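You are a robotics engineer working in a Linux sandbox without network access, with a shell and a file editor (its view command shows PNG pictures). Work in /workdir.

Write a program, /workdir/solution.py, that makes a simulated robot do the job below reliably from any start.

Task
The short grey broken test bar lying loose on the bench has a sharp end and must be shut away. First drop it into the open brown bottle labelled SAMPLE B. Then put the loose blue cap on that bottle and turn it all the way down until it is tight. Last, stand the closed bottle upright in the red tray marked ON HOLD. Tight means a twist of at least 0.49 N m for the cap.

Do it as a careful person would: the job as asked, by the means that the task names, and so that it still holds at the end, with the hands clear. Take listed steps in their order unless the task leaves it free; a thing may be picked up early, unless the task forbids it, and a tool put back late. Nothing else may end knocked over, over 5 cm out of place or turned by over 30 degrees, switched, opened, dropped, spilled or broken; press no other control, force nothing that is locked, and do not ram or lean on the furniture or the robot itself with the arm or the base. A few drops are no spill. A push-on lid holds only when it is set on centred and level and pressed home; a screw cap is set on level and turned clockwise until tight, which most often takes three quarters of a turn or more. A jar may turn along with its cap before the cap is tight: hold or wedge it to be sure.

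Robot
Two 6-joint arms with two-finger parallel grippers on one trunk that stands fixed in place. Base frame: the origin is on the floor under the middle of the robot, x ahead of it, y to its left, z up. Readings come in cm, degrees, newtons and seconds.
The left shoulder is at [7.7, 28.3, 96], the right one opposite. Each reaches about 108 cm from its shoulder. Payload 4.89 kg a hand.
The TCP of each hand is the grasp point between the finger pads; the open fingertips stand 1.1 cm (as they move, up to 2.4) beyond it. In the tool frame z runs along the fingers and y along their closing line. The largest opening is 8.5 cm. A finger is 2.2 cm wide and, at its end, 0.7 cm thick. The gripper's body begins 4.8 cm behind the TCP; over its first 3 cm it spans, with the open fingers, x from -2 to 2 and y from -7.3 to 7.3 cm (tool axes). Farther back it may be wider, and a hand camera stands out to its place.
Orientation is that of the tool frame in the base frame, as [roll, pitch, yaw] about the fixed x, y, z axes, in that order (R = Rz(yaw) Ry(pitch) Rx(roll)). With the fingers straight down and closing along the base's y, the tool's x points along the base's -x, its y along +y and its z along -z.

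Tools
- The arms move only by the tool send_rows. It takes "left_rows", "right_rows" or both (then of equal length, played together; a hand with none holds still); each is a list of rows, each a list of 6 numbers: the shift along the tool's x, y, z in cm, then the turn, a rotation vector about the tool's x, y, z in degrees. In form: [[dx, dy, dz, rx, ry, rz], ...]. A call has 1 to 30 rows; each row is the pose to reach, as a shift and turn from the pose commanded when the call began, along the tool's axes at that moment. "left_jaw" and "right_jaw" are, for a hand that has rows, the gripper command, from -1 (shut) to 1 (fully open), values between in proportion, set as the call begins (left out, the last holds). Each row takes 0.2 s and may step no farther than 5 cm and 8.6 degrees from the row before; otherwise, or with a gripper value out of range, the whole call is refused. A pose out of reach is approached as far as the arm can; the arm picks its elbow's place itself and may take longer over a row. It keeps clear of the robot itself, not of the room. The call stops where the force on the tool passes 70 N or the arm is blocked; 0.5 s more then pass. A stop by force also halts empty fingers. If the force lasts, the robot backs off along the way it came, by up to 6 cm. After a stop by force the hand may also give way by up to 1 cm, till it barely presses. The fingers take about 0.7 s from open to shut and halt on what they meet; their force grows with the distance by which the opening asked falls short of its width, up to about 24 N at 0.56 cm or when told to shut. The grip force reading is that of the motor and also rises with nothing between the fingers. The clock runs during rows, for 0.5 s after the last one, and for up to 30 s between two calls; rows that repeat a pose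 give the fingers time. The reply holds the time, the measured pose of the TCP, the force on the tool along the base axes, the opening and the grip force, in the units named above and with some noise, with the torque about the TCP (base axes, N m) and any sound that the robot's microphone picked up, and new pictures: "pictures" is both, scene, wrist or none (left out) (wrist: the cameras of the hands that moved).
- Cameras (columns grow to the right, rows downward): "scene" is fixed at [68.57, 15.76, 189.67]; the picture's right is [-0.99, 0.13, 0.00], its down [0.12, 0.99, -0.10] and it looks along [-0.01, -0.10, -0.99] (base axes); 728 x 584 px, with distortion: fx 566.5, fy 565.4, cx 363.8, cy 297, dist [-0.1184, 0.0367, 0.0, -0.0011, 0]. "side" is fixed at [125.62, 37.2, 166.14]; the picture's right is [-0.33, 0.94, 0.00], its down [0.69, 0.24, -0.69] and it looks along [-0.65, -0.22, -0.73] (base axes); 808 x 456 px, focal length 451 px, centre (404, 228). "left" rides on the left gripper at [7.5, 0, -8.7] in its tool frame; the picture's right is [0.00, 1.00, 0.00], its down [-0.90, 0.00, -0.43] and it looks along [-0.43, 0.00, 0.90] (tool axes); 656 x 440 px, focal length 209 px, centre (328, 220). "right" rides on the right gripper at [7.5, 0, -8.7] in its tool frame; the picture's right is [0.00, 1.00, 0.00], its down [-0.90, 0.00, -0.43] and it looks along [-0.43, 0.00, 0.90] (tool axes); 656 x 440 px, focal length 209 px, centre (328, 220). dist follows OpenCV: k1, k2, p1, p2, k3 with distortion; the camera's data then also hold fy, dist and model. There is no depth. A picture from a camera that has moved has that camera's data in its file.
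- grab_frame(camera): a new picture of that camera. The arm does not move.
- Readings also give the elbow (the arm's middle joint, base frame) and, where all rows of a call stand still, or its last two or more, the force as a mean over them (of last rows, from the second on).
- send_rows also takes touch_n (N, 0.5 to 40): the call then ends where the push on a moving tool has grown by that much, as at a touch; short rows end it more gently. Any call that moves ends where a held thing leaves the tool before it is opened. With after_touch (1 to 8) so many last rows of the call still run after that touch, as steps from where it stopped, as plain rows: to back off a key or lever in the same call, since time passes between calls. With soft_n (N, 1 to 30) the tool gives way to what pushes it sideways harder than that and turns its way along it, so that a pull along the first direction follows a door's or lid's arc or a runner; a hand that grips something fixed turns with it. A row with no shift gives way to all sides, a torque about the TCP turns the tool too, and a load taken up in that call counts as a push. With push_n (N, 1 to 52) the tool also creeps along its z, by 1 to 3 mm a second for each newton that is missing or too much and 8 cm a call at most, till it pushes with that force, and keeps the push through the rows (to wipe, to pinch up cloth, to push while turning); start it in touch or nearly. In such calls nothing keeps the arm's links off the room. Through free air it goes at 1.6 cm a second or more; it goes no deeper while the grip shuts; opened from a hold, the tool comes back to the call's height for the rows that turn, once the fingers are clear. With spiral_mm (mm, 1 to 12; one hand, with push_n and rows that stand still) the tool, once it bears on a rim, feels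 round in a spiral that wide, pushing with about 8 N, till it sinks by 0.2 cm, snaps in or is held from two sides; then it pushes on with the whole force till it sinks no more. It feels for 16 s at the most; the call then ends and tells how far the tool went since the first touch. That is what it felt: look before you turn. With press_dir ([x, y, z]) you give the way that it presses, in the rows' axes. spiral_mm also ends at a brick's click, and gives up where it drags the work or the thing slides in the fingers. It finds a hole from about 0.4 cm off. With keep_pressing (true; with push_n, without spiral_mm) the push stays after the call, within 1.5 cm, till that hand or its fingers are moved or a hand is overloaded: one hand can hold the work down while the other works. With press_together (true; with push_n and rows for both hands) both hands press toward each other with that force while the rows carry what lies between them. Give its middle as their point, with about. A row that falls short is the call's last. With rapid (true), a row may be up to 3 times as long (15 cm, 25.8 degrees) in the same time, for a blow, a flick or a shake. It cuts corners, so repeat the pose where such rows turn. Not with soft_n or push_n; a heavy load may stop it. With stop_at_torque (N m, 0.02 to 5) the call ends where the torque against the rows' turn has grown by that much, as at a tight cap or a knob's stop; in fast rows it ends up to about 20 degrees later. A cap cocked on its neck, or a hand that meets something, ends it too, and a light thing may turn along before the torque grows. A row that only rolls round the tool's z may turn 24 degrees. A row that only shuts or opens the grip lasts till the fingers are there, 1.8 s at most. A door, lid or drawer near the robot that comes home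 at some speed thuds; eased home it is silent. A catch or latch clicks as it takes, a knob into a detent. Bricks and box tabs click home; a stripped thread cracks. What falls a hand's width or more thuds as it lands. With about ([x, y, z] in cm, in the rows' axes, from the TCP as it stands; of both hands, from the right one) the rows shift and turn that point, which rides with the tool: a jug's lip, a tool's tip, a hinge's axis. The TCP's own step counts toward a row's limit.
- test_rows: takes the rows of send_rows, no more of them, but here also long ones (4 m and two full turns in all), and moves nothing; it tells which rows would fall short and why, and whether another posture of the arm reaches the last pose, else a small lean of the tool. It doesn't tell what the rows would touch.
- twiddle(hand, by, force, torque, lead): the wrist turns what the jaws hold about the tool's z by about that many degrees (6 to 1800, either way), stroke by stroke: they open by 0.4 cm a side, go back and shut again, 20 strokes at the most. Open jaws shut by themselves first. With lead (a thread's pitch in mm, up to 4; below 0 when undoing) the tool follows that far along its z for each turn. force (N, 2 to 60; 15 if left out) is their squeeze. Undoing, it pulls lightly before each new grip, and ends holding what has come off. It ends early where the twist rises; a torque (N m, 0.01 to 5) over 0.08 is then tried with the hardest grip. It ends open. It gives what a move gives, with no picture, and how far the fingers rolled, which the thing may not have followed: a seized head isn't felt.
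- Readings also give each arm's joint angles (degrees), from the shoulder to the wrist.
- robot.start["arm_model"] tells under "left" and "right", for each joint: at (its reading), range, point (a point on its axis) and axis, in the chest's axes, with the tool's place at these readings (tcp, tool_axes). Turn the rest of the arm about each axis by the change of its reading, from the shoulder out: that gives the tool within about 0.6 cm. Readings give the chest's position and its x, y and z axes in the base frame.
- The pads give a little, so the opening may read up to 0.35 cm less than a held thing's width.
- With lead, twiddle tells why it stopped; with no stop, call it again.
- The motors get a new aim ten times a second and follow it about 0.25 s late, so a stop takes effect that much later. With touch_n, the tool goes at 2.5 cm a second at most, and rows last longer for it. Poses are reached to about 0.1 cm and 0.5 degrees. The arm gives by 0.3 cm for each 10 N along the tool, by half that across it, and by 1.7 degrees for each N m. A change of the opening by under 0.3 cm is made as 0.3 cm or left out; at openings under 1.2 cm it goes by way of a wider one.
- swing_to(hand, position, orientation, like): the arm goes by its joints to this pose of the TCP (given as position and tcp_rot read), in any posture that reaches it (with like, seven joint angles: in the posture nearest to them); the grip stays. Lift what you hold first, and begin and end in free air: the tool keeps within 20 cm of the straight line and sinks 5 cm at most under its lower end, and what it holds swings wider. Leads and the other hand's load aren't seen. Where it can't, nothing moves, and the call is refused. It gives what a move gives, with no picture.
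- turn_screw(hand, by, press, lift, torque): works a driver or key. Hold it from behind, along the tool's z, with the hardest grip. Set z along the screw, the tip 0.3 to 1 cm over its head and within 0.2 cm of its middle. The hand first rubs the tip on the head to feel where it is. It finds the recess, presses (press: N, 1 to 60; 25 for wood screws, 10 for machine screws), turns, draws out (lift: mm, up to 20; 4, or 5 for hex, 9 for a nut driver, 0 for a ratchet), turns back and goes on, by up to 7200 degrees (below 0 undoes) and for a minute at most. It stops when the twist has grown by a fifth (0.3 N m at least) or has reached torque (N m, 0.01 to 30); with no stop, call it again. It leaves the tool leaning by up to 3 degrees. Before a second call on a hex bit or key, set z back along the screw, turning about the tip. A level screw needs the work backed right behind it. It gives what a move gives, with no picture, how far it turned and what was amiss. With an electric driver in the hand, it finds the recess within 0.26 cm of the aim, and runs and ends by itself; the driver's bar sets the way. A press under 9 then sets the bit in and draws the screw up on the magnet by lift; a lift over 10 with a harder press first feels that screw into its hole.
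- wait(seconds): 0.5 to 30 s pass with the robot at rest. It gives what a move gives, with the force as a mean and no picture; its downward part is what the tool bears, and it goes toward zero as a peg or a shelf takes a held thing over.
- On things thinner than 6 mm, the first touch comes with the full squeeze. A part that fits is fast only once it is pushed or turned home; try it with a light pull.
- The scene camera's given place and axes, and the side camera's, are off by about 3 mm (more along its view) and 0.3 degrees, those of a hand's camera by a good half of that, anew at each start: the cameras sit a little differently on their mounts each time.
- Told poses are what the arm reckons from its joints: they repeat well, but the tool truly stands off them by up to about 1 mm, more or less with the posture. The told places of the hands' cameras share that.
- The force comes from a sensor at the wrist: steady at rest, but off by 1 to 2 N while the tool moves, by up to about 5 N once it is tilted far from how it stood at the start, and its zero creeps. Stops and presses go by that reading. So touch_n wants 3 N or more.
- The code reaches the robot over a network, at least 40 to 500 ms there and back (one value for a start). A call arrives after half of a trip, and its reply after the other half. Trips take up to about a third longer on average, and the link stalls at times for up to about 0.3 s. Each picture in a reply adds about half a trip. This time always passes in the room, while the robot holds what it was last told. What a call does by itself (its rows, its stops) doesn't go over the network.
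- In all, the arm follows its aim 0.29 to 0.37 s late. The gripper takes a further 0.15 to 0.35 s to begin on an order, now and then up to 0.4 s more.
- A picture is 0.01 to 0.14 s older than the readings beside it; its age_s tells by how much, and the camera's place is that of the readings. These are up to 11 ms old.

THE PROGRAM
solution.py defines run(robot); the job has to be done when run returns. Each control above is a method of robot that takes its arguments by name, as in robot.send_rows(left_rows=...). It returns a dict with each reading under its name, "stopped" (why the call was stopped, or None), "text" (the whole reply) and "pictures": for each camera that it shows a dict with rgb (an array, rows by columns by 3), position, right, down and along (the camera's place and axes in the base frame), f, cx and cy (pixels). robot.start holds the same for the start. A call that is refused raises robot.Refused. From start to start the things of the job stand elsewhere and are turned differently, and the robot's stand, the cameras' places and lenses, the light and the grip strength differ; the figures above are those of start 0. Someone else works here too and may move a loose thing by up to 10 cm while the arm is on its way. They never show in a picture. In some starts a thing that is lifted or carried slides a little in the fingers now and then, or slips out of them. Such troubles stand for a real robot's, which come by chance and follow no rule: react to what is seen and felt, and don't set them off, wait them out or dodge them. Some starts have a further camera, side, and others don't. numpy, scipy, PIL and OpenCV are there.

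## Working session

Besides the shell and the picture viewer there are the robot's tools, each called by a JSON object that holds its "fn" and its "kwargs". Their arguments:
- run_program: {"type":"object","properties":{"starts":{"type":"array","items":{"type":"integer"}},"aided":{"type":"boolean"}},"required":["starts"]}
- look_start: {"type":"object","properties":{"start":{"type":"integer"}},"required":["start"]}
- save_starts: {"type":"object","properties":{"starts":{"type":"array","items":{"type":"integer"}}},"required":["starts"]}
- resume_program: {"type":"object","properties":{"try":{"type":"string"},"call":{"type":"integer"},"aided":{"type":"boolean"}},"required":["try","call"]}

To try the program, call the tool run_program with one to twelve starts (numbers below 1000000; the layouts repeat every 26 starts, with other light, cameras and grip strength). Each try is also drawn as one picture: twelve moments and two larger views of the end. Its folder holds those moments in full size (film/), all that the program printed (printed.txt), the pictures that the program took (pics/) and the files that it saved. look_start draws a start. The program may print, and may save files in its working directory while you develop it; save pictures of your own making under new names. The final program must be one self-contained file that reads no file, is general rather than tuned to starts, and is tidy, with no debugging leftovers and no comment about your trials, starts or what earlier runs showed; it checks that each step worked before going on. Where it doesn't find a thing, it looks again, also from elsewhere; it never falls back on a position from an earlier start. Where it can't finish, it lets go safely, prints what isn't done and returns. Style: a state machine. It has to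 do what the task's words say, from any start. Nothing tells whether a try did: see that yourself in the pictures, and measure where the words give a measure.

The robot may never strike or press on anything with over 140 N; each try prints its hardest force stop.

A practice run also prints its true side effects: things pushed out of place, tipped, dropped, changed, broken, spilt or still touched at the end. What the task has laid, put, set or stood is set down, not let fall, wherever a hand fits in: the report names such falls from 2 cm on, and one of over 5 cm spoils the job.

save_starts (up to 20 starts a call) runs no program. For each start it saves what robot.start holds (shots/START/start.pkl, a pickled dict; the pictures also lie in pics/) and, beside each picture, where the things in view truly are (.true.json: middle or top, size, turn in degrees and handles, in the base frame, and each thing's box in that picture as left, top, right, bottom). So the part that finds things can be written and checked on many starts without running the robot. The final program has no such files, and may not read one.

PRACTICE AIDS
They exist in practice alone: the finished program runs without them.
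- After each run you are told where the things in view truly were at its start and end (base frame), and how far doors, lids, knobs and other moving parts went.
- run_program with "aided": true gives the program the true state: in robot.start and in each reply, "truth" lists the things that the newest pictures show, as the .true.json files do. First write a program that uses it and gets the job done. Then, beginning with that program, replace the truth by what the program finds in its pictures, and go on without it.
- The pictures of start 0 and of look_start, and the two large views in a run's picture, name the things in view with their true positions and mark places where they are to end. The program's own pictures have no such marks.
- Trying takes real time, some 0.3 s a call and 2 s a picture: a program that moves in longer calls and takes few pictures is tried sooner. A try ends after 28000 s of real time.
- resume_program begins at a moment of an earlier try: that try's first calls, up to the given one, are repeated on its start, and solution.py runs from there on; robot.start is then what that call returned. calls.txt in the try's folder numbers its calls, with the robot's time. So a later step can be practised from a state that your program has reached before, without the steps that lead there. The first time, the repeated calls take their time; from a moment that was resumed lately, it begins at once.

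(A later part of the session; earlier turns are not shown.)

```bash
cd /workdir; cat src/b_vision.py; cat dev/base.py; cat dev/t_scene.py; cat dev/cam.py; cat dev/stats.py; cat mont.py
```

```text
# ---------------------------------------------------------------- seeing

def blur(image, sigma):
    return cv2.GaussianBlur(image, (0, 0), sigma)


def disc(radius):
    size = 2 * int(round(radius)) + 1
    return cv2.getStructuringElement(cv2.MORPH_ELLIPSE, (size, size))


def sample(image, uv, outside=0.0):
    """Bilinear values of an image at pixel places of shape (rows, columns, 2)."""
    return cv2.remap(image, uv.astype(np.float32), None, cv2.INTER_LINEAR,
                     borderMode=cv2.BORDER_CONSTANT, borderValue=outside)


class View:
    """One picture with its camera and the colour measures by which things stand out."""

    def __init__(self, picture, robot_spheres=None):
        self.picture = picture
        self.position = np.asarray(picture["position"], float)
        self.axes = np.array([picture["right"], picture["down"], picture["along"]], float)
        rgb = blur(np.asarray(picture["rgb"], np.float32), 0.5)
        r, g, b = np.moveaxis(np.log(rgb + 14), 2, 0)
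        grey = np.sqrt(rgb.mean(axis=2) + 5)
        self.light = (r + g + b) / 3
        self.red = r - g
        self.blue = b - (r + g) / 2
        blue_level = np.minimum(self.blue, 0.4) / 0.3
        dark_level = -grey / np.percentile(grey, 70)
        self.cues = {"red": np.minimum(self.red, 0.6) / 0.45, "blue": blue_level,
                     "dark": dark_level / 0.35, "rim": dark_level / 0.14,
                     "dark or blue": np.maximum(dark_level / 0.35, np.median(dark_level) / 0.35 + blue_level)}
        self.free = np.ones(grey.shape, np.float32)
        if robot_spheres is not None:
            self.hide(robot_spheres)
        self._blurred = {}

    def project(self, points):
        local = (np.asarray(points, float) - self.position) @ self.axes.T
        depth = np.maximum(local[..., 2], 0.5)
        x, y = np.clip(local[..., 0] / depth, -4, 4), np.clip(local[..., 1] / depth, -4, 4)
        if self.picture.get("dist") is not None:
            k1, k2, p1, p2, k3 = self.picture["dist"]
            r2 = np.minimum(x * x + y * y, 1.3)
            gain = 1 + k1 * r2 + k2 * r2 ** 2 + k3 * r2 ** 3
            x, y = (x * gain + 2 * p1 * x * y + p2 * (r2 + 2 * x * x),
                    y * gain + p1 * (r2 + 2 * y * y) + 2 * p2 * x * y)
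        f = self.picture["f"]
        return np.stack([self.picture["cx"] - 0.5 + f * x,
                         self.picture["cy"] - 0.5 + (self.picture.get("fy") or f) * y], axis=-1)

    def hide(self, spheres):
        """Mark the pixels that the robot covers."""
        depth = (spheres[:, :3] - self.position) @ self.axes[2]
        ahead = depth > spheres[:, 3] + 1.5
        for (u, v), radius, d in zip(self.project(spheres[ahead, :3]), spheres[ahead, 3], depth[ahead]):
            cv2.circle(self.free, (int(u), int(v)), int(self.picture["f"] * (radius * 1.1 + 0.1) / d) + 2, 0.0, -1)

    def cue(self, name, sigma):
        if (name, sigma) not in self._blurred:
            self._blurred[name, sigma] = blur(self.cues[name].astype(np.float32), sigma)
        return self._blurred[name, sigma]

    def outline(self, pieces):
        """Pixels on a solid's outline, their outward normals and the nearest model points."""
        flat = [self.project(piece) for piece in pieces]
        every = np.vstack(flat)
        corner = every.min(axis=0)
        zoom = 240 / max((every.max(axis=0) - corner).max(), 1)
        canvas = np.zeros((252, 252), np.uint8)
        for piece in flat:
            hull = cv2.convexHull(np.round(((piece - corner) * zoom + 5) * 16).astype(np.int32))
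            cv2.fillConvexPoly(canvas, hull, 1, shift=4)
        contour = max(cv2.findContours(canvas, cv2.RETR_EXTERNAL, cv2.CHAIN_APPROX_NONE)[0], key=len)
        contour = contour[:, 0].astype(float)
        contour = sum(np.roll(contour, k, axis=0) for k in range(-2, 3)) / 5
        tangent = np.roll(contour, -3, axis=0) - np.roll(contour, 3, axis=0)
        run = np.cumsum(np.linalg.norm(tangent, axis=1))
        pick = np.searchsorted(run, np.linspace(0, run[-1], 110, endpoint=False))
        normals = tangent[pick, ::-1] * [-1, 1]
        normals /= np.linalg.norm(normals, axis=1, keepdims=True) + 1e-9
        pixels = (contour[pick] - 5) / zoom + corner
        nearest = np.linalg.norm(pixels[:, None] - every[None], axis=2).argmin(axis=1)
        return pixels, normals, nearest

    def contrast(self, cue, sigma, pixels, normals):
        """How much stronger the cue is just inside the outline than just outside, and where that shows."""
        reach = max(1.3, 1.3 * sigma) * normals
        image = self.cue(cue, sigma)
        shows = sample(self.free, pixels - reach) * sample(self.free, pixels + reach) > 0.99
        return (sample(image, pixels - reach) - sample(image, pixels + reach)) * shows, shows

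    def support(self, thing, cue):
        """The share of the visible outline that lies on a real edge, and the share that is visible."""
        pixels, normals, _ = self.outline(thing.pieces())
        steps, shows = self.contrast(cue, 0.6, pixels + normals * np.array([-0.7, 0, 0.7])[:, None, None], normals)
        shows = shows[1]
        good = np.clip(steps.max(axis=0) / 0.4, 0, 1)
        return float(good[shows].mean()) if shows.any() else 0.0, float(shows.mean())

    def inside(self, thing, image):
        """The values of an image within a solid's outline."""
        mask = np.zeros(image.shape, np.uint8)
        for piece in thing.pieces():
            cv2.fillConvexPoly(mask, cv2.convexHull(np.round(self.project(piece)).astype(np.int32)), 1)
        return image[(cv2.erode(mask, disc(1)) > 0) & (self.free > 0)]


def fit(views, make, cue, guess, spans):
    """Search within guess +- spans for the parameters whose solid make(*parameters) best fits the edges."""
    best, spans = np.array(guess, float), np.array(spans, float)
    per_axis = {1: 41, 2: 25, 3: 11, 4: 7}[len(best)]
    for _ in range(8):
        pieces = make(*best).pieces()
        points = np.vstack(pieces)
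        nudged = [np.vstack(make(*(best + 0.02 * row)).pieces()) for row in np.diag(spans)]
        tracks = []
        for view in views:
            pixels, normals, nearest = view.outline(pieces)
            here = view.project(points[nearest])
            slopes = np.array([(view.project(other[nearest]) - here) / 0.02 for other in nudged])
            tracks.append((view, pixels, normals, slopes))
        sweep = np.max([np.percentile(np.abs((s * n).sum(axis=2)), 90, axis=1) for _, _, n, s in tracks], axis=0)
        counts = np.clip(np.ceil(sweep / 0.15) * 2 + 1, 3, per_axis).astype(int)
        pitch = (2 * sweep / (counts - 1)).max()
        sigma = min((0.6, 1.2, 2.0, 3.2, 5.0), key=lambda s: abs(s - 0.6 * pitch))
        grid = np.array(list(itertools.product(*[np.linspace(-1, 1, n) for n in counts])))
        score = -1e-4 * (grid ** 2).sum(axis=1)
        for view, pixels, normals, slopes in tracks:
            steps, _ = view.contrast(cue, sigma, pixels + np.tensordot(grid, slopes, 1), normals)
            score += np.tanh(np.maximum(steps, -0.1)).mean(axis=1)
        best = best + grid[score.argmax()] * spans
        if pitch < 0.2:
            break
        spans = spans * np.minimum(3.0 / (counts - 1), 0.6)
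    return make(*best)


class Plan:
    """The space in front of the robot as a grid seen from above."""

    CELL = 0.25
    ORIGIN = np.array([40.0, -75.0])
    XY = ORIGIN + CELL * np.stack(np.meshgrid(np.arange(360), np.arange(600)), axis=-1)

    def __init__(self, view):
        self.view = view
        self._pixels = {}

    def layer(self, image, height):
        """A picture's values laid out on the level plane at that height over the bench."""
        if height not in self._pixels:
            plane = np.dstack([self.XY, np.full(self.XY.shape[:2], BENCH + height)])
            self._pixels[height] = self.view.project(plane)
        return sample(image.astype(np.float32), self._pixels[height])

    @classmethod
    def read(cls, grid, points):
        cells = np.round((np.asarray(points)[..., :2] - cls.ORIGIN) / cls.CELL).astype(int)
        return grid[np.clip(cells[..., 1], 0, grid.shape[0] - 1), np.clip(cells[..., 0], 0, grid.shape[1] - 1)]

    @classmethod
    def patches(cls, mask, least, most):
        """The places of the cells of each connected patch whose area lies in the range."""
        count, labels, stats, _ = cv2.connectedComponentsWithStats(mask.astype(np.uint8))
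        return [cls.XY[labels == k] for k in range(1, count) if least < stats[k, 4] * cls.CELL ** 2 < most]

    @classmethod
    def peaks(cls, score, least, count, spacing):
        score = score.copy()
        for _ in range(count):
            cell = np.unravel_index(score.argmax(), score.shape)
            if score[cell] < least:
                return
            yield cell
            cv2.circle(score, (int(cell[1]), int(cell[0])), int(spacing / cls.CELL), -1.0, -1)


class Bench:
    """Where the bench top is, what is bare on it and where coloured clutter stands."""

    def __init__(self, plan, tray):
        view = plan.view
        seen = plan.layer(view.free, 0) > 0.99
        measures = [blur(plan.layer(image, 0), 2) for image in (view.light, view.red, view.blue)]
        inset = tray.inset(np.dstack([Plan.XY, np.zeros(seen.shape)]))
        ring = seen & (inset < -2) & (inset > -14)
        self.colour = np.array([np.median(m[ring]) for m in measures])
        light, red, blue = (m - c for m, c in zip(measures, self.colour))
        bare = seen & (np.abs(light) < 0.3) & (np.abs(red) < 0.035) & (np.abs(blue) < 0.05)
        bare = cv2.morphologyEx(bare.astype(np.uint8), cv2.MORPH_OPEN, disc(5))
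        _, labels = cv2.connectedComponents(bare)
        main = labels == np.bincount(labels[ring & (bare > 0)], minlength=2).argmax()
        top = np.zeros_like(bare)
        cv2.fillConvexPoly(top, cv2.convexHull(cv2.findNonZero(main.astype(np.uint8))), 1)
        self.to_edge = cv2.distanceTransform(top, cv2.DIST_L2, 5) * Plan.CELL
        self.bare = main
        self.coloured = (top > 0) & seen & ((np.abs(red) > 0.16) | (np.abs(blue) > 0.2))


def best_of(view, things, cue, accept, least):
    """Of the fitted candidates, the one whose outline is best borne out, if well enough."""
    rated = [(view.support(thing, cue), thing) for thing in things if accept(thing)]
    rated = [(share, thing) for (share, visible), thing in rated if share > least and visible > 0.55]
    return max(rated, key=lambda pair: pair[0])[1] if rated else None


def share(values):
    return float(np.mean(values)) if len(values) else 0.0


def find_tray(plan):
    view, found = plan.view, []
    mask = cv2.morphologyEx(plan.layer(view.red > 0.33, 1.5), cv2.MORPH_CLOSE, disc(3)) > 0.5
    for cells in Plan.patches(mask, 90, 420):
        (x, y), _, angle = cv2.minAreaRect(cells.astype(np.float32))
        found += [fit([view], Tray, "red", (x, y, angle + quarter), (2.5, 2.5, 8)) for quarter in (0, 90)]
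    return best_of(view, found, "red", lambda t: share(view.inside(t, view.red) > 0.3) > 0.5, 0.6)


def fit_standing(views, profile, cue, near, reach, floor=0.0):
    return fit(views, lambda x, y: Round.standing(profile, x, y, floor), cue, near[:2], (reach, reach))


def fit_lying(views, profile, cue, near, azimuth, reach, swing, floor=0.0):
    return fit(views, lambda x, y, a: Round.lying(profile, x, y, a, floor), cue,
               (near[0], near[1], azimuth), (reach, reach, swing))


def is_blue(view, cap):
    return share(view.inside(cap, view.blue) > 0.18) > 0.75


def is_dark(view, bottle, level):
    return share(view.inside(bottle, view.light) < level - 0.55) > 0.4


def find_cap(plan, bench):
    view, found = plan.view, []
    mask = (plan.layer(view.blue - bench.colour[2] > 0.2, 1.5) > 0.5) & (bench.to_edge > 0)
    for cells in Plan.patches(mask, 7, 48):
        near = cells.mean(axis=0)
        found.append(fit_standing([view], CAP, "blue", near, 1.5))
        found += [fit_lying([view], CAP, "blue", near, a, 1.2, 30) for a in (0, 60, 120)]
    return best_of(view, found, "blue", lambda c: is_blue(view, c), 0.75)


def find_bottle(plan, bench, profile):
    view, found = plan.view, []
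    cue = "dark or blue" if profile is CAPPED else "dark"
    dark = np.clip((bench.colour[0] - view.light - 0.4) / 0.6, 0, 1) * view.free
    body = disc(3.2 / Plan.CELL).astype(np.float32)
    layers = [cv2.filter2D(plan.layer(dark, height), -1, body / body.sum()) for height in (3.5, 8)]
    on_bench = (bench.to_edge > 0.5).astype(np.float32)

    def accept(bottle):
        return is_dark(view, bottle, bench.colour[0])

    for cell in Plan.peaks((layers[0] + layers[1]) / 2 * on_bench, 0.35, 6, 5):
        found.append(fit_standing([view], profile, cue, Plan.XY[cell], 2.5))
    sure = best_of(view, found, cue, accept, 0.85)
    if sure:
        return sure
    for cell in Plan.peaks(layers[0] * on_bench, 0.45, 4, 7):
        found += [fit_lying([view], profile, cue, Plan.XY[cell] + 1.5 * heading(a)[:2], a, 3, 25)
                  for a in range(0, 360, 45)]
    return best_of(view, found, cue, accept, 0.68)


def bar_template(azimuth):
    """The bar from above: a bright core between dark rims, on plain ground."""
    offsets = np.arange(-26, 27) * Plan.CELL
    x, y = np.meshgrid(offsets, offsets)
    along = x * cos(azimuth) + y * sin(azimuth) + BAR_LENGTH / 2
    out = np.abs(y * cos(azimuth) - x * sin(azimuth))
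    radius = np.interp(along, *np.array(BAR).T)
    window = (along > -1) & (along < BAR_LENGTH + 1) & (out < 1.6)
    shade = 0.5 * np.exp(-(out / (0.45 * radius)) ** 2) - np.exp(-((out - 0.85 * radius) / 0.2) ** 2)
    shade *= (along > 0) & (along < BAR_LENGTH)
    shade = (shade - shade[window].mean()) * window
    return (shade / np.linalg.norm(shade)).astype(np.float32), window.astype(np.float32)


def find_bar(plan, bench):
    view = plan.view
    light = plan.layer(view.light, BAR[0][1])
    light -= blur(light, 5)
    azimuths, matches = range(0, 360, 6), []
    for azimuth in azimuths:
        shade, window = bar_template(azimuth)
        energy = cv2.filter2D(light * light, -1, window)
        matches.append(cv2.filter2D(light, -1, shade) / np.sqrt(np.abs(energy) + 0.5))
    matches = np.array(matches)
    usable = (bench.to_edge > 0.5) & (plan.layer(view.free, 0) > 0.99)
    found = []
    for cell in Plan.peaks(matches.max(axis=0) * usable, 0.4, 3, 6):
        azimuth = azimuths[matches[:, cell[0], cell[1]].argmax()]
        found += [fit_lying([view], BAR, "rim", Plan.XY[cell], azimuth + half, 1.2, 6) for half in (0, 180)]
    return best_of(view, found, "rim", lambda b: is_grey(view, b, bench.colour), 0.6)


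def is_grey(view, bar, colour):
    red, blue = view.inside(bar, view.red), view.inside(bar, view.blue)
    return share((np.abs(red - colour[1]) < 0.2) & (np.abs(blue - colour[2]) < 0.15)) > 0.7

import numpy as np, pickle, cv2
from scipy.spatial.transform import Rotation as Rot
np.set_printoptions(precision=2, suppress=True, linewidth=160)
def tool(az, tilt, roll=0):
    """fingers lean by tilt from straight down toward azimuth az; roll about tool z"""
    return (Rot.from_euler('z',az,degrees=True)*Rot.from_euler('y',180-tilt,degrees=True)*Rot.from_euler('z',roll,degrees=True)).as_matrix()
class R:
    def __init__(s, robot):
        s.r=robot; s.last=robot.start; s.log=[]; s.n=0
    def keep(s, tag, rep):
        s.last={**s.last, **rep}; s.log.append((tag,rep)); return rep
    def pose(s,h):
        return np.array(s.last[h+'_position'],float), Rot.from_euler('xyz',s.last[h+'_tcp_rot'],degrees=True).as_matrix()
    def show(s,h,tag=''):
        l=s.last
        print(tag,h,'t',l['clock'],l[h+'_position'],l[h+'_tcp_rot'],'F',l[h+'_contact_force'],'M',l[h+'_moment'],'w',l[h+'_gripper_width'],l[h+'_gripper_force'],'q',l[h+'_joint angles'],l['stopped'])
    def move(s,h,p,Rm=None,step=3.0,turn=7.0,tag='',hold=1,**kw):
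        p0,R0=s.pose(h)
        Rm=R0 if Rm is None else Rm
        rv=Rot.from_matrix(R0.T@Rm).as_rotvec(degrees=True); d=R0.T@(np.array(p,float)-p0)
        n=max(1,int(np.ceil(max(np.linalg.norm(d)/step,np.linalg.norm(rv)/turn))))
        if n>29:
            s.move(h,p0+(np.array(p)-p0)/2,R0@Rot.from_rotvec(rv/2,degrees=True).as_matrix(),step,turn,tag,0,**{k:v for k,v in kw.items() if k!='pictures'})
            if s.last['stopped']: return s.last
            return s.move(h,p,Rm,step,turn,tag,hold,**kw)
        rows=[list(np.r_[d,rv]*min(1,(k+1)/n)) for k in range(n+hold)]
        if 'jaw' in kw: kw[h+'_jaw']=kw.pop('jaw')
        rep=s.keep(tag,s.r.send_rows(**{h+'_rows':rows},**kw)); s.show(h,tag); return rep
    def jaw(s,h,w,n=5,tag='jaw'):
        rep=s.keep(tag,s.r.send_rows(**{h+'_rows':[[0]*6]*n,h+'_jaw':float(np.clip(w/4.25-1,-1,1))})); s.show(h,tag); return rep
    def snap(s,cam,tag=''):
        return s.keep(tag,s.r.grab_frame(camera=cam))
    def save(s):
        pickle.dump([('start',s.r.start)]+s.log,open('log.pkl','wb'))
import sys; sys.path.insert(0,'.')
import pickle, time
exec(open('src/a_geometry.py').read()+open('src/b_vision.py').read())
from dev.stats import truth
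from mont import mont
cam=sys.argv[1]; rng=range(int(sys.argv[2]),int(sys.argv[3])); ims=[]
for s in rng:
    d=pickle.load(open(f'shots/{s}/start.pkl','rb')); T=truth(s)
    if cam not in d['pictures']: continue
    sp=[]
    for h in ['left','right']:
        A=Arm(d['arm_model'][h],np.array(d['chest position'])); p=np.array(d[h+'_position']); R=Rotation.from_euler('xyz',d[h+'_tcp_rot'],degrees=True).as_matrix()
        q=A.joints(p,R); e=np.abs(q-np.delete(d[h+'_joint angles'],2)).max(); assert e<1.2 and np.abs(A.axes(q)-R).max()<1e-6,(e,q)
        sp+=[placed(gripper_spheres(8.5),p,R),A.link_spheres(q)]
    t0=time.time()
    v=View(d['pictures'][cam],np.vstack(sp)); pl=Plan(v)
    tray=find_tray(pl)
    if tray is None: print(s,'NO TRAY'); continue
    B=Bench(pl,tray); cap=find_cap(pl,B); bot=find_bottle(pl,B,BOTTLE); bar=find_bar(pl,B)
    tb=np.array(T['pulled bar half']['centre']); out=f'{s} {time.time()-t0:.1f}s'
    im=v.picture['rgb'][...,::-1].copy(); im[v.free<1]//=2
    for n,th,c,cue in [('tray',tray,T['red hold tray']['centre'],'red'),('cap',cap,tb+[2,-27,0],'blue'),('bot',bot,T['lab bottle']['centre'],'dark'),('bar',bar,tb,'rim')]:
        if th is None: out+=f' | {n} NONE'; continue
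        e=th.middle[:2]-np.array(c)[:2]
        out+=f' | {n} {e[0]:+.1f} {e[1]:+.1f} s{v.support(th,cue)[0]:.2f}'
        out+= f" a{(th.azimuth-T['red hold tray']['yaw']+90)%180-90:.0f}" if n=='tray' else (' up' if th.upright else f' a{azimuth_of(th.axis):.0f}')
        for u in v.outline(th.pieces())[0]: cv2.circle(im,tuple(np.round(u).astype(int)),0,(0,255,255),-1)
    print(out,'edge',Plan.XY[300,:,0][B.to_edge[300]>0].min())
    top=np.dstack([pl.layer(im[...,k],0) for k in range(3)]).astype(np.uint8); top[B.to_edge==0]//=3; top[B.coloured]=(255,0,255); top[(~B.bare)&(B.to_edge>0)&~B.coloured,1]=255
    ims.append(top[::-1])
mont(ims[:20],'v/a.png',10,0.5)
import numpy as np, cv2, pickle
def project(c,P):
    d=np.asarray(P,float)-c['position']
    z=d@c['along']; x=d@c['right']/z; y=d@c['down']/z
    if c.get('dist') is not None:
        k1,k2,p1,p2,k3=c['dist']; r2=x*x+y*y; g=1+k1*r2+k2*r2**2+k3*r2**3
        x,y=x*g+2*p1*x*y+p2*(r2+2*x*x), y*g+p1*(r2+2*y*y)+2*p2*x*y
    return np.stack([c['cx']+c['f']*x,c['cy']+c.get('fy',c['f'])*y],-1)
def rect(c,o,u,v,ur,vr,s=20,grid=True,off=0.5):
    us=np.arange(ur[0],ur[1],1/s); vs=np.arange(vr[1],vr[0],-1/s)
    P=np.array(o,float)+us[None,:,None]*np.array(u,float)+vs[:,None,None]*np.array(v,float)
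    m=(project(c,P)-off).astype(np.float32)
    im=cv2.remap(c['rgb'][...,::-1].copy(),m[...,0],m[...,1],cv2.INTER_CUBIC)
    im=(255*(im/255.)**0.7).astype(np.uint8)
    if grid:
        for a in range(int(np.ceil(ur[0])),int(ur[1])+1):
            for b in range(int(np.ceil(vr[0])),int(vr[1])+1):
                cv2.circle(im,(int(round((a-ur[0])*s)),int(round((vr[1]-b)*s))),2 if a%5==0 and b%5==0 else 1,(0,0,255) if a%5==0 or b%5==0 else (0,255,0),-1)
    return im
def load(p): return pickle.load(open(p+'/log.pkl','rb'))
import sys; sys.path.insert(0,'.')
import pickle, json, glob, numpy as np, cv2
from dev.cam import *
from mont import mont
np.set_printoptions(precision=2,suppress=True,linewidth=200)
def truth(s):
    th={}
    for f in glob.glob(f'shots/{s}/pics/*.true.json'):
        for t in json.load(open(f))['things']: th[t['name']]=t
    return th
if __name__=='__main__':
  ims=[];lab=[]
  for s in range(0,40):
    d=pickle.load(open(f'shots/{s}/start.pkl','rb')); T=truth(s); c=d['pictures']['scene']
    bar=np.array(T['pulled bar half']['centre']); cap=bar+[2,-27,0]; cap[2]=82.6
    im=cv2.GaussianBlur(c['rgb'].astype(np.float32),(0,0),1.5)
    def at(p):
        u=project(c,p); return im[int(np.clip(u[1],0,583)),int(np.clip(u[0],0,727))]
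    bench=np.median([at(bar+[a,b,-.8]) for a in(-6,-3,3,6) for b in (-8,-4,0,4,8)],0)
    def f(p):
        l=np.log((at(p)+8)/(bench+8)); return np.array([l.mean(),l[0]-l[1],l[2]-(l[0]+l[1])/2])
    if s%3==0: print(s,bench.round(),'cap',f(cap),'tray',f(np.array(T['red hold tray']['centre'])),'floor',f([45,10,0]),'stain',f(cap+[-4.5,-3.5,-2.6]),'bot',f(np.array(T['lab bottle']['centre'])+[2.6,0,3]),'bar',f(bar+[0,2,0]))
    ims.append(rect(c,bar,[1,0,0],[0,1,0],(-3,3),(-7,7),15,False)); lab.append(s)
  mont(ims,'v/a.png',20,1,lab)
import sys, cv2, numpy as np
def mont(files, out, cols=3, scale=1.0, labels=None):
    ims=[cv2.imread(f) if isinstance(f,str) else f for f in files]
    h=max(i.shape[0] for i in ims); w=max(i.shape[1] for i in ims)
    rows=(len(ims)+cols-1)//cols
    M=np.zeros((rows*h,cols*w,3),np.uint8)
    for k,i in enumerate(ims):
        i=i.copy()
        if labels: cv2.putText(i,str(labels[k]),(5,22),0,0.7,(0,255,255),2)
        M[k//cols*h:k//cols*h+i.shape[0],k%cols*w:k%cols*w+i.shape[1]]=i
    if scale!=1: M=cv2.resize(M,None,fx=scale,fy=scale,interpolation=cv2.INTER_AREA if scale<1 else cv2.INTER_CUBIC)
    cv2.imwrite(out,M)
```

```bash
cd /workdir; cat solution.py; ls runs runs/007_start0 runs/007_start0/pics | head -120
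```

```text
import numpy as np, pickle, cv2
from scipy.spatial.transform import Rotation as Rot
np.set_printoptions(precision=2, suppress=True, linewidth=160)
def tool(az, tilt, roll=0):
    """fingers lean by tilt from straight down toward azimuth az; roll about tool z"""
    return (Rot.from_euler('z',az,degrees=True)*Rot.from_euler('y',180-tilt,degrees=True)*Rot.from_euler('z',roll,degrees=True)).as_matrix()
class R:
    def __init__(s, robot):
        s.r=robot; s.last=robot.start; s.log=[]; s.n=0
    def keep(s, tag, rep):
        s.last={**s.last, **rep}; s.log.append((tag,rep)); return rep
    def pose(s,h):
        return np.array(s.last[h+'_position'],float), Rot.from_euler('xyz',s.last[h+'_tcp_rot'],degrees=True).as_matrix()
    def show(s,h,tag=''):
        l=s.last
        print(tag,h,'t',l['clock'],l[h+'_position'],l[h+'_tcp_rot'],'F',l[h+'_contact_force'],'M',l[h+'_moment'],'w',l[h+'_gripper_width'],l[h+'_gripper_force'],'q',l[h+'_joint angles'],l['stopped'])
    def move(s,h,p,Rm=None,step=3.0,turn=7.0,tag='',hold=1,**kw):
        p0,R0=s.pose(h)
        Rm=R0 if Rm is None else Rm
        rv=Rot.from_matrix(R0.T@Rm).as_rotvec(degrees=True); d=R0.T@(np.array(p,float)-p0)
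        n=max(1,int(np.ceil(max(np.linalg.norm(d)/step,np.linalg.norm(rv)/turn))))
        if n>29:
            s.move(h,p0+(np.array(p)-p0)/2,R0@Rot.from_rotvec(rv/2,degrees=True).as_matrix(),step,turn,tag,0,**{k:v for k,v in kw.items() if k!='pictures'})
            if s.last['stopped']: return s.last
            return s.move(h,p,Rm,step,turn,tag,hold,**kw)
        rows=[list(np.r_[d,rv]*min(1,(k+1)/n)) for k in range(n+hold)]
        if 'jaw' in kw: kw[h+'_jaw']=kw.pop('jaw')
        rep=s.keep(tag,s.r.send_rows(**{h+'_rows':rows},**kw)); s.show(h,tag); return rep
    def jaw(s,h,w,n=5,tag='jaw'):
        rep=s.keep(tag,s.r.send_rows(**{h+'_rows':[[0]*6]*n,h+'_jaw':float(np.clip(w/4.25-1,-1,1))})); s.show(h,tag); return rep
    def snap(s,cam,tag=''):
        return s.keep(tag,s.r.grab_frame(camera=cam))
    def save(s):
        pickle.dump([('start',s.r.start)]+s.log,open('log.pkl','wb'))
def tr(r):
    rep=r.snap('scene'); 
    for t in rep['truth']:
        if t['name'] in('lab bottle','cap'): print('   T',t['name'],t['centre'],t['yaw'],t['tilt'],t['foot_top_z'],end='')
    print()
def extra(rep): print(*[l for l in rep['text'].split('\n') if not l.startswith(('left_','right_','chest','clock','right joints'))],end=' ')
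def run(robot):
    r=R(robot); r.show=lambda *a:None
    b=np.array([68.3,13.1,80]); Rc=tool(30,0,-160)
    try:
      for off in [(0,0),(.15,0),(.25,0),(.35,0),(.5,0),(0,-.15),(0,-.25),(0,-.35),(0,-.5),(-.25,0),(0,.25),(-.8,0)]:
        o=np.array([*off,0])
        r.move('right',b+o+[0,0,17.2],Rc); r.move('right',b+o+[0,0,17.2],Rc)
        rep=r.move('right',b+o+[0,0,14],Rc,touch_n=5,step=0.25)
        print(off,rep['right_position'],rep['right_contact_force'],rep['right_moment'],rep['right_gripper_width'],end=''); tr(r)
        if rep['right_position'][2]>95.5:
            rep=r.keep('sp',robot.send_rows(right_rows=[[0]*6]*3,push_n=8,spiral_mm=8)); print('  spiral',rep['clock'],rep['right_position'],rep['right_contact_force'],end=''); extra(rep); tr(r)
        p,_=r.pose('right'); r.move('right',[p[0],p[1],97.4],Rc)
        if r.last['right_gripper_width']<4: print('lost'); break
    finally:
        r.save()
runs:
003_start0
004_start0
005_start0
006_start0
007_start0

runs/007_start0:
calls.txt
film
film.png
log.pkl
pics
printed.txt
solution.py

runs/007_start0/pics:
042_right.json
042_right.png
042_scene.json
042_scene.png
047_scene.json
047_scene.png
053_scene.json
053_scene.png
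056_scene.json
056_scene.png
062_scene.json
062_scene.png
065_scene.json
065_scene.png
071_scene.json
071_scene.png
074_scene.json
074_scene.png
079_scene.json
079_scene.png
082_scene.json
082_scene.png
087_scene.json
087_scene.png
089_scene.json
089_scene.png
094_scene.json
094_scene.png
096_scene.json
096_scene.png
101_scene.json
101_scene.png
103_scene.json
103_scene.png
108_scene.json
108_scene.png
111_scene.json
111_scene.png
116_scene.json
116_scene.png
118_scene.json
118_scene.png
123_scene.json
123_scene.png
125_scene.json
125_scene.png
130_scene.json
130_scene.png
133_scene.json
133_scene.png
```

View /workdir/start0/pics/000_scene.png

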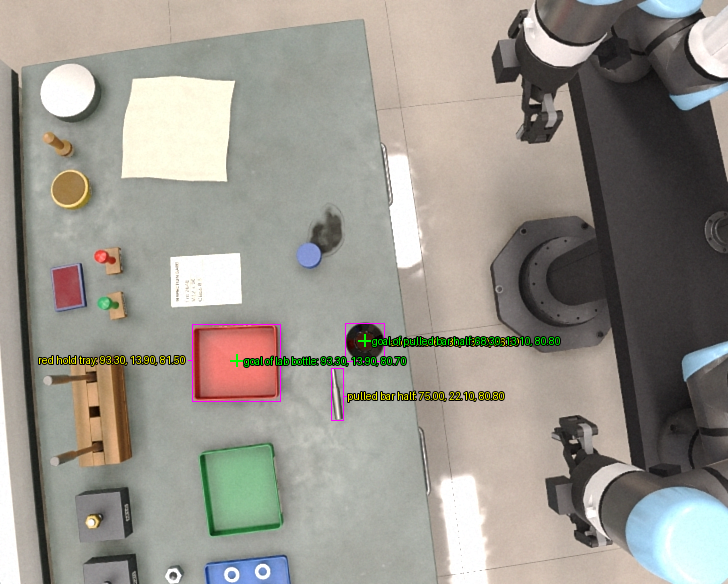

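```bash
cd /workdir; cat runs/004_start0/solution.py | sed -n 36,200p; cat runs/004_start0/printed.txt | cut -c1-260 | head -80
```

```text
    rep=r.snap('scene'); 
    for t in rep['truth']:
        if t['name'] in('pulled bar half','lab bottle','cap'): print('   T',t['name'],t['centre'],t['yaw'],t['tilt'],t['foot_top_z'])
def run(robot):
    r=R(robot)
    try:
        b=np.array([68.3,13.1,80])
        t1=15
        Rp=tool(-90,t1,180)
        c,s=np.cos(np.radians(t1)),np.sin(np.radians(t1))
        zt=80.25+2.45*c+1.1*s
        p=np.array([75,27.05-1.0,zt])
        r.move('left',p+[0,0,20],tool(-0,0,0),jaw=0.0)
        r.move('left',p+[0,0,20],tool(-90,0,-179.9))
        r.move('left',p+[0,0,5],Rp,pictures='wrist',tag='pre')
        r.jaw('left',2.6)
        r.move('left',p+[0,0,0.5],Rp,pictures='wrist',tag='pre2')
        r.move('left',p+[0,0,-1],Rp,touch_n=4,step=0.2,tag='touch')
        r.move('left',p,Rp)
        r.jaw('left',0)
        p0,R0=r.pose('left'); tip=R0.T@(np.array([75,17.15,80.75])-p0); print('tip',tip)
        r.move('left',p+[0,0,3],Rp,pictures='wrist',tag='held'); tr(r)
        r.move('left',p+[0,0,22],Rp)
        Rd=tool(-20,90-t1,0)
        r.move('left',p+[0,0,22],tool(0,0,0))
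        r.move('left',b+[0,0,16]-Rd@tip,Rd,pictures='wrist',tag='over'); tr(r)
        r.move('left',b+[0,0,13.6-7]-Rd@tip,Rd,pictures='wrist',tag='in',touch_n=4); tr(r)
        print(r.jaw('left',4)['text']); tr(r)
        r.move('left',b+[0,0,16]-Rd@tip,Rd,pictures='wrist',tag='out')
        az=-25; u=np.array([np.cos(np.radians(az)),np.sin(np.radians(az)),0])
        Rh=tool(az,65)
        r.move('left',b+[0,0,22]-u*9,Rh,jaw=1)
        r.move('left',b+[0,0,5.8]-u*9,Rh,pictures='wrist',tag='h1')
        r.move('left',b+[0,0,5.8]-u*0.7,Rh,pictures='wrist',tag='h2',touch_n=5)
        r.jaw('left',0); tr(r)
        cp=np.array([77,-5,80])
        r.move('right',cp+[0,0,20],tool(30,0),jaw=0.6)
        r.move('right',cp+[0,0,2.8],tool(30,0),pictures='wrist',tag='c')
        r.jaw('right',0)
        r.move('right',cp+[0,0,19],tool(30,0),pictures='wrist',tag='cheld')
        r.move('right',cp+[0,0,19],tool(30,0,-160),pictures='wrist',tag='cheld')
        r.move('right',b+[0,0,19],tool(30,0,-160),pictures='both',tag='cover'); tr(r)
        rep=r.move('right',b+[0,0,12],tool(30,0,-160),pictures='both',tag='cdown',touch_n=5,step=0.3); tr(r); print(rep['text'])
        for k in range(11):
            rep=r.keep('turn',robot.send_rows(right_rows=[[0,0,0,0,0,6*(i+1)] for i in range(5)],push_n=8,stop_at_torque=0.6))
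            r.show('right','turn'); r.show('left','   ')
            if k==0 or rep['stopped']: print(rep['text'])
            if rep['stopped']: break
        tr(r)
        r.snap('left','l'); r.snap('side','s')
    finally:
        r.save()
 left t 3.3 [74.99, 26.08, 102.84] [180.0, 0.0, 180.0] F [-0.2, 0.2, 0.1] M [-0.03, -0.02, 0.0] w 4.23 0.0 q [2.1, 29.3, 0.0, 69.5, 98.8, 90.0, 2.1] None
 left t 6.9 [75.0, 26.03, 102.89] [179.9, 0.1, -90.1] F [-0.1, 0.3, -0.1] M [-0.04, -0.01, 0.01] w 4.23 0.0 q [2.2, 29.4, 0.0, 69.3, 98.5, 90.1, 92.1] None
pre left t 8.8 [75.03, 26.06, 87.97] [-180.0, -15.1, -90.2] F [-0.2, 0.6, 0.1] M [-0.07, -0.02, 0.02] w 4.23 0.0 q [-3.1, 34.9, 0.0, 84.6, 118.7, 74.9, 86.6] None
jaw left t 11.1 [75.04, 26.06, 87.97] [-180.0, -15.1, -90.2] F [0.0, 0.7, 0.1] M [-0.09, 0.0, 0.02] w 2.62 0.1 q [-3.1, 34.9, 0.0, 84.6, 118.7, 74.9, 86.6] None
pre2 left t 12.4 [74.99, 26.05, 83.38] [-179.9, -15.1, -89.7] F [-0.2, 0.7, 0.2] M [-0.09, -0.03, 0.03] w 2.62 0.0 q [-3.1, 38.1, 0.0, 87.0, 124.5, 74.9, 87.1] None
touch left t 14.5 [75.01, 26.05, 82.54] [-179.9, -15.1, -89.7] F [0.1, 0.7, 0.8] M [-0.09, 0.03, 0.01] w 2.62 0.1 q [-3.1, 38.8, 0.0, 87.3, 125.4, 74.9, 87.1] stopped in row 7 (left hand): the force on the tool changed by as much as was asked; the commanded po
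 left t 15.7 [75.03, 26.04, 82.86] [-179.9, -15.1, -90.2] F [-0.2, 1.0, 0.0] M [-0.13, -0.01, 0.01] w 2.62 0.1 q [-3.1, 38.6, 0.0, 87.1, 124.9, 74.9, 86.6] None
jaw left t 17.9 [75.03, 26.04, 82.85] [-179.9, -15.1, -90.2] F [0.1, 1.2, 0.0] M [-0.16, 0.03, -0.01] w 1.57 24.4 q [-3.1, 38.6, 0.0, 87.1, 124.9, 74.9, 86.6] None
tip [8.04 0.01 4.34]
held left t 19.2 [74.99, 26.05, 85.9] [179.6, -14.4, -90.1] F [-0.4, 0.6, -1.4] M [-0.04, -0.04, 0.0] w 1.57 23.6 q [-2.9, 36.4, 0.0, 85.3, 120.6, 75.6, 86.9] None
   T pulled bar half [75.0, 22.1, 83.8] 140.0 91 [83.0, 84.7]
   T lab bottle [68.3, 13.1, 86.8] -1.0 0 [80.0, 93.6]
   T cap [77.0, -5.0, 81.3] 90.0 0 [80.0, 82.6]
 left t 21.9 [74.91, 26.11, 104.9] [-179.9, -15.3, -90.2] F [-0.3, 0.9, -1.5] M [-0.1, -0.02, -0.01] w 1.57 23.7 q [-3.3, 27.2, 0.0, 70.7, 97.1, 74.7, 86.5] None
 left t 25.4 [75.04, 26.05, 104.94] [-180.0, 0.0, -179.5] F [-0.2, 0.6, -1.2] M [-0.09, -0.06, 0.01] w 1.57 23.5 q [2.1, 28.9, 0.0, 67.0, 96.0, 90.0, 2.6] None
over left t 28.8 [66.21, 13.88, 104.88] [179.9, 75.1, 159.8] F [1.8, 3.0, -5.4] M [-0.26, -0.27, -0.51] w 1.57 23.8 q [9.6, 24.5, 0.0, 123.4, 222.8, 79.8, -2.8] None
   T pulled bar half [68.2, 13.2, 101.0] -20.0 180 [96.0, 105.9]
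   T lab bottle [68.3, 13.1, 86.8] -1.0 0 [80.0, 93.6]
   T cap [77.0, -5.0, 81.3] 90.0 0 [80.0, 82.6]
in left t 33.8 [66.35, 13.81, 95.47] [-180.0, 75.1, 159.8] F [1.4, 3.3, -4.8] M [-0.25, -0.22, -0.5] w 1.57 24.0 q [9.7, 38.4, 0.0, 123.5, 236.7, 79.9, -2.7] None
   T pulled bar half [68.4, 13.1, 91.6] -20.0 180 [86.6, 96.5]
   T lab bottle [68.3, 13.1, 86.8] -1.0 0 [80.0, 93.6]
   T cap [77.0, -5.0, 81.3] 90.0 0 [80.0, 82.6]
jaw left t 36.2 [66.35, 13.82, 95.47] [-180.0, 75.1, 159.8] F [1.5, 3.5, -3.7] M [-0.27, -0.26, -0.53] w 3.99 0.0 q [9.7, 38.4, 0.0, 123.5, 236.7, 79.9, -2.7] None
clock: 36.2
left_position: [66.35, 13.82, 95.47]
left_tcp_rot: [-180.0, 75.1, 159.8]
left_contact_force: [1.5, 3.5, -3.7]
left_mean force: [1.48, 3.28, -3.87]
left_moment: [-0.27, -0.26, -0.53]
left_gripper_width: 3.99
left_gripper_force: 0.0
left_joint angles: [9.7, 38.4, 0.0, 123.5, 236.7, 79.9, -2.7]
left_elbow: [31.89, 36.9, 129.3]
right_position: [45.36, -13.81, 123.45]
right_tcp_rot: [180.0, -0.1, -179.9]
right_contact_force: [0.3, -0.1, -1.2]
right_mean force: [0.46, -0.12, -1.13]
right_moment: [0.01, 0.06, -0.01]
right_gripper_width: 8.5
right_gripper_force: 0.0
right_joint angles: [19.5, -2.1, 0.0, 78.5, 76.3, 90.0, 19.4]
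right_elbow: [4.3, -41.91, 138.49]
left joints allow a turn about the tool's z of: [170.0, -170.0]
chest position: [0.01, -0.01, 96.01]
chest axes: [[1.0, 0.0, 0.0], [0.0, 1.0, 0.0], [0.0, 0.0, 1.0]]
   T pulled bar half [68.4, 13.1, 85.5] -20.0 180 [80.5, 90.4]
   T lab bottle [68.3, 13.1, 86.8] -1.0 0 [80.0, 93.6]
   T cap [77.0, -5.0, 81.3] 90.0 0 [80.0, 82.6]
out left t 38.2 [66.3, 13.82, 104.92] [-180.0, 75.1, 159.8] F [1.7, 3.2, -4.4] M [-0.3, -0.35, -0.55] w 3.99 0.0 q [9.7, 24.5, 0.0, 123.2, 222.6, 79.9, -2.7] None
 left t 39.9 [60.13, 16.87, 101.99] [180.0, 64.8, 155.2] F [1.8, 3.3, -2.9] M [-0.31, -0.11, -0.52] w 8.5 0.0 q [4.2, 14.8, 0.0, 134.6, 212.7, 71.4, -9.1] None
h1 left t 42.0 [60.13, 16.85, 85.8] [179.9, 64.9, 155.1] F [0.8, 2.7, -2.9] M [-0.28, -0.17, -0.39] w 8.5 0.2 q [4.2, 44.5, 0.0, 134.0, 241.8, 71.4, -9.1] None
h2 left t 46.4 [67.73, 13.4, 85.83] [179.9, 64.8, 154.6] F [0.3, 3.3, -3.6] M [-0.38, -0.27, -0.44] w 8.5 0.1 q [7.8, 46.4, 0.0, 120.5, 230.6, 74.2, -7.7] None
jaw left t 48.8 [67.72, 13.41, 85.84] [179.9, 64.9, 154.6] F [-0.3, 4.0, -2.6] M [-0.4, -0.15, -0.47] w 6.93 24.1 q [7.7, 46.4, 0.0, 120.5, 230.6, 74.2, -7.7] None
   T pulled bar half [68.4, 13.1, 85.5] -20.0 180 [80.5, 90.4]
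   T lab bottle [68.3, 13.1, 86.8] -1.0 0 [80.0, 93.6]
   T cap [77.0, -5.0, 81.3] 90.0 0 [80.0, 82.6]
 right t 52.7 [76.99, -5.0, 100.0] [179.7, 0.0, -150.2] F [0.7, -0.4, -0.9] M [0.05, 0.1, 0.01] w 6.79 0.1 q [17.8, 44.5, 0.0, 48.5, 93.0, 89.7, -12.0] None
c right t 54.9 [77.02, -5.09, 82.81] [-179.6, -0.1, -149.7] F [0.3, -0.4, -0.6] M [0.06, 0.04, 0.0] w 6.83 0.1 q [18.0, 51.0, 0.0, 62.7, 113.7, 90.4, -12.3] None
jaw right t 57.3 [77.02, -5.09, 82.83] [-179.6, -0.1, -149.7] F [0.2, -0.4, -0.4] M [0.05, 0.03, 0.01] w 4.69 23.7 q [18.0, 51.0, 0.0, 62.7, 113.7, 90.4, -12.3] None
cheld right t 59.5 [77.03, -5.08, 98.99] [179.8, 0.0, -150.1] F [0.6, 0.2, -1.1] M [-0.03, 0.09, -0.01] w 4.69 23.6 q [17.8, 44.6, 0.0, 49.8, 94.4, 89.8, -12.1] None
cheld right t 63.2 [77.04, -5.07, 98.96] [-180.0, 0.3, -45.5] F [0.4, -0.2, -0.7] M [0.03, 0.07, 0.0] w 1.29 1.9 q [17.8, 44.7, 0.0, 49.7, 94.3, 89.8, -116.7] stopped in row 16 (right hand): the held thing left the tool; the commanded pose is now the measured 
cover right t 65.9 [68.27, 13.15, 98.99] [-179.9, 0.0, 10.0] F [0.0, -0.7, -0.9] M [0.1, -0.01, 0.0] w 0.0 13.5 q [32.2, 50.6, 0.0, 39.1, 89.8, 89.9, -157.8] None
   T pulled bar half [68.4, 13.1, 85.5] -20.0 180 [80.5, 90.4]
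   T lab bottle [68.3, 13.1, 86.8] -1.0 0 [80.0, 93.6]
   T cap [79.0, -2.8, 82.4] 139.0 90 [79.7, 85.0]
cdown right t 71.8 [68.29, 13.1, 92.67] [-179.9, 0.0, 10.0] F [0.2, 0.0, -0.8] M [0.01, 0.03, 0.0] w 0.0 13.3 q [32.2, 51.5, 0.0, 46.7, 98.3, 89.9, -157.8] stopped in row 25 (right hand): the force on the tool changed by as much as was asked; the commanded pos
   T pulled bar half [68.4, 13.1, 85.4] -20.0 180 [80.5, 90.4]
   T lab bottle [68.3, 13.1, 86.8] -1.0 0 [80.0, 93.6]
   T cap [79.0, -2.8, 82.4] 139.0 90 [79.7, 85.0]
clock: 71.8
left_position: [67.73, 13.41, 85.84]
left_tcp_rot: [179.9, 64.9, 154.6]
left_contact_force: [0.8, 3.2, -2.6]
left_moment: [-0.3, -0.14, -0.42]
left_gripper_width: 6.93
left_gripper_force: 24.0
left_joint angles: [7.8, 46.4, 0.0, 120.5, 230.7, 74.2, -7.7]
left_elbow: [36.39, 37.21, 125.3]
right_position: [68.29, 13.1, 92.67]
```

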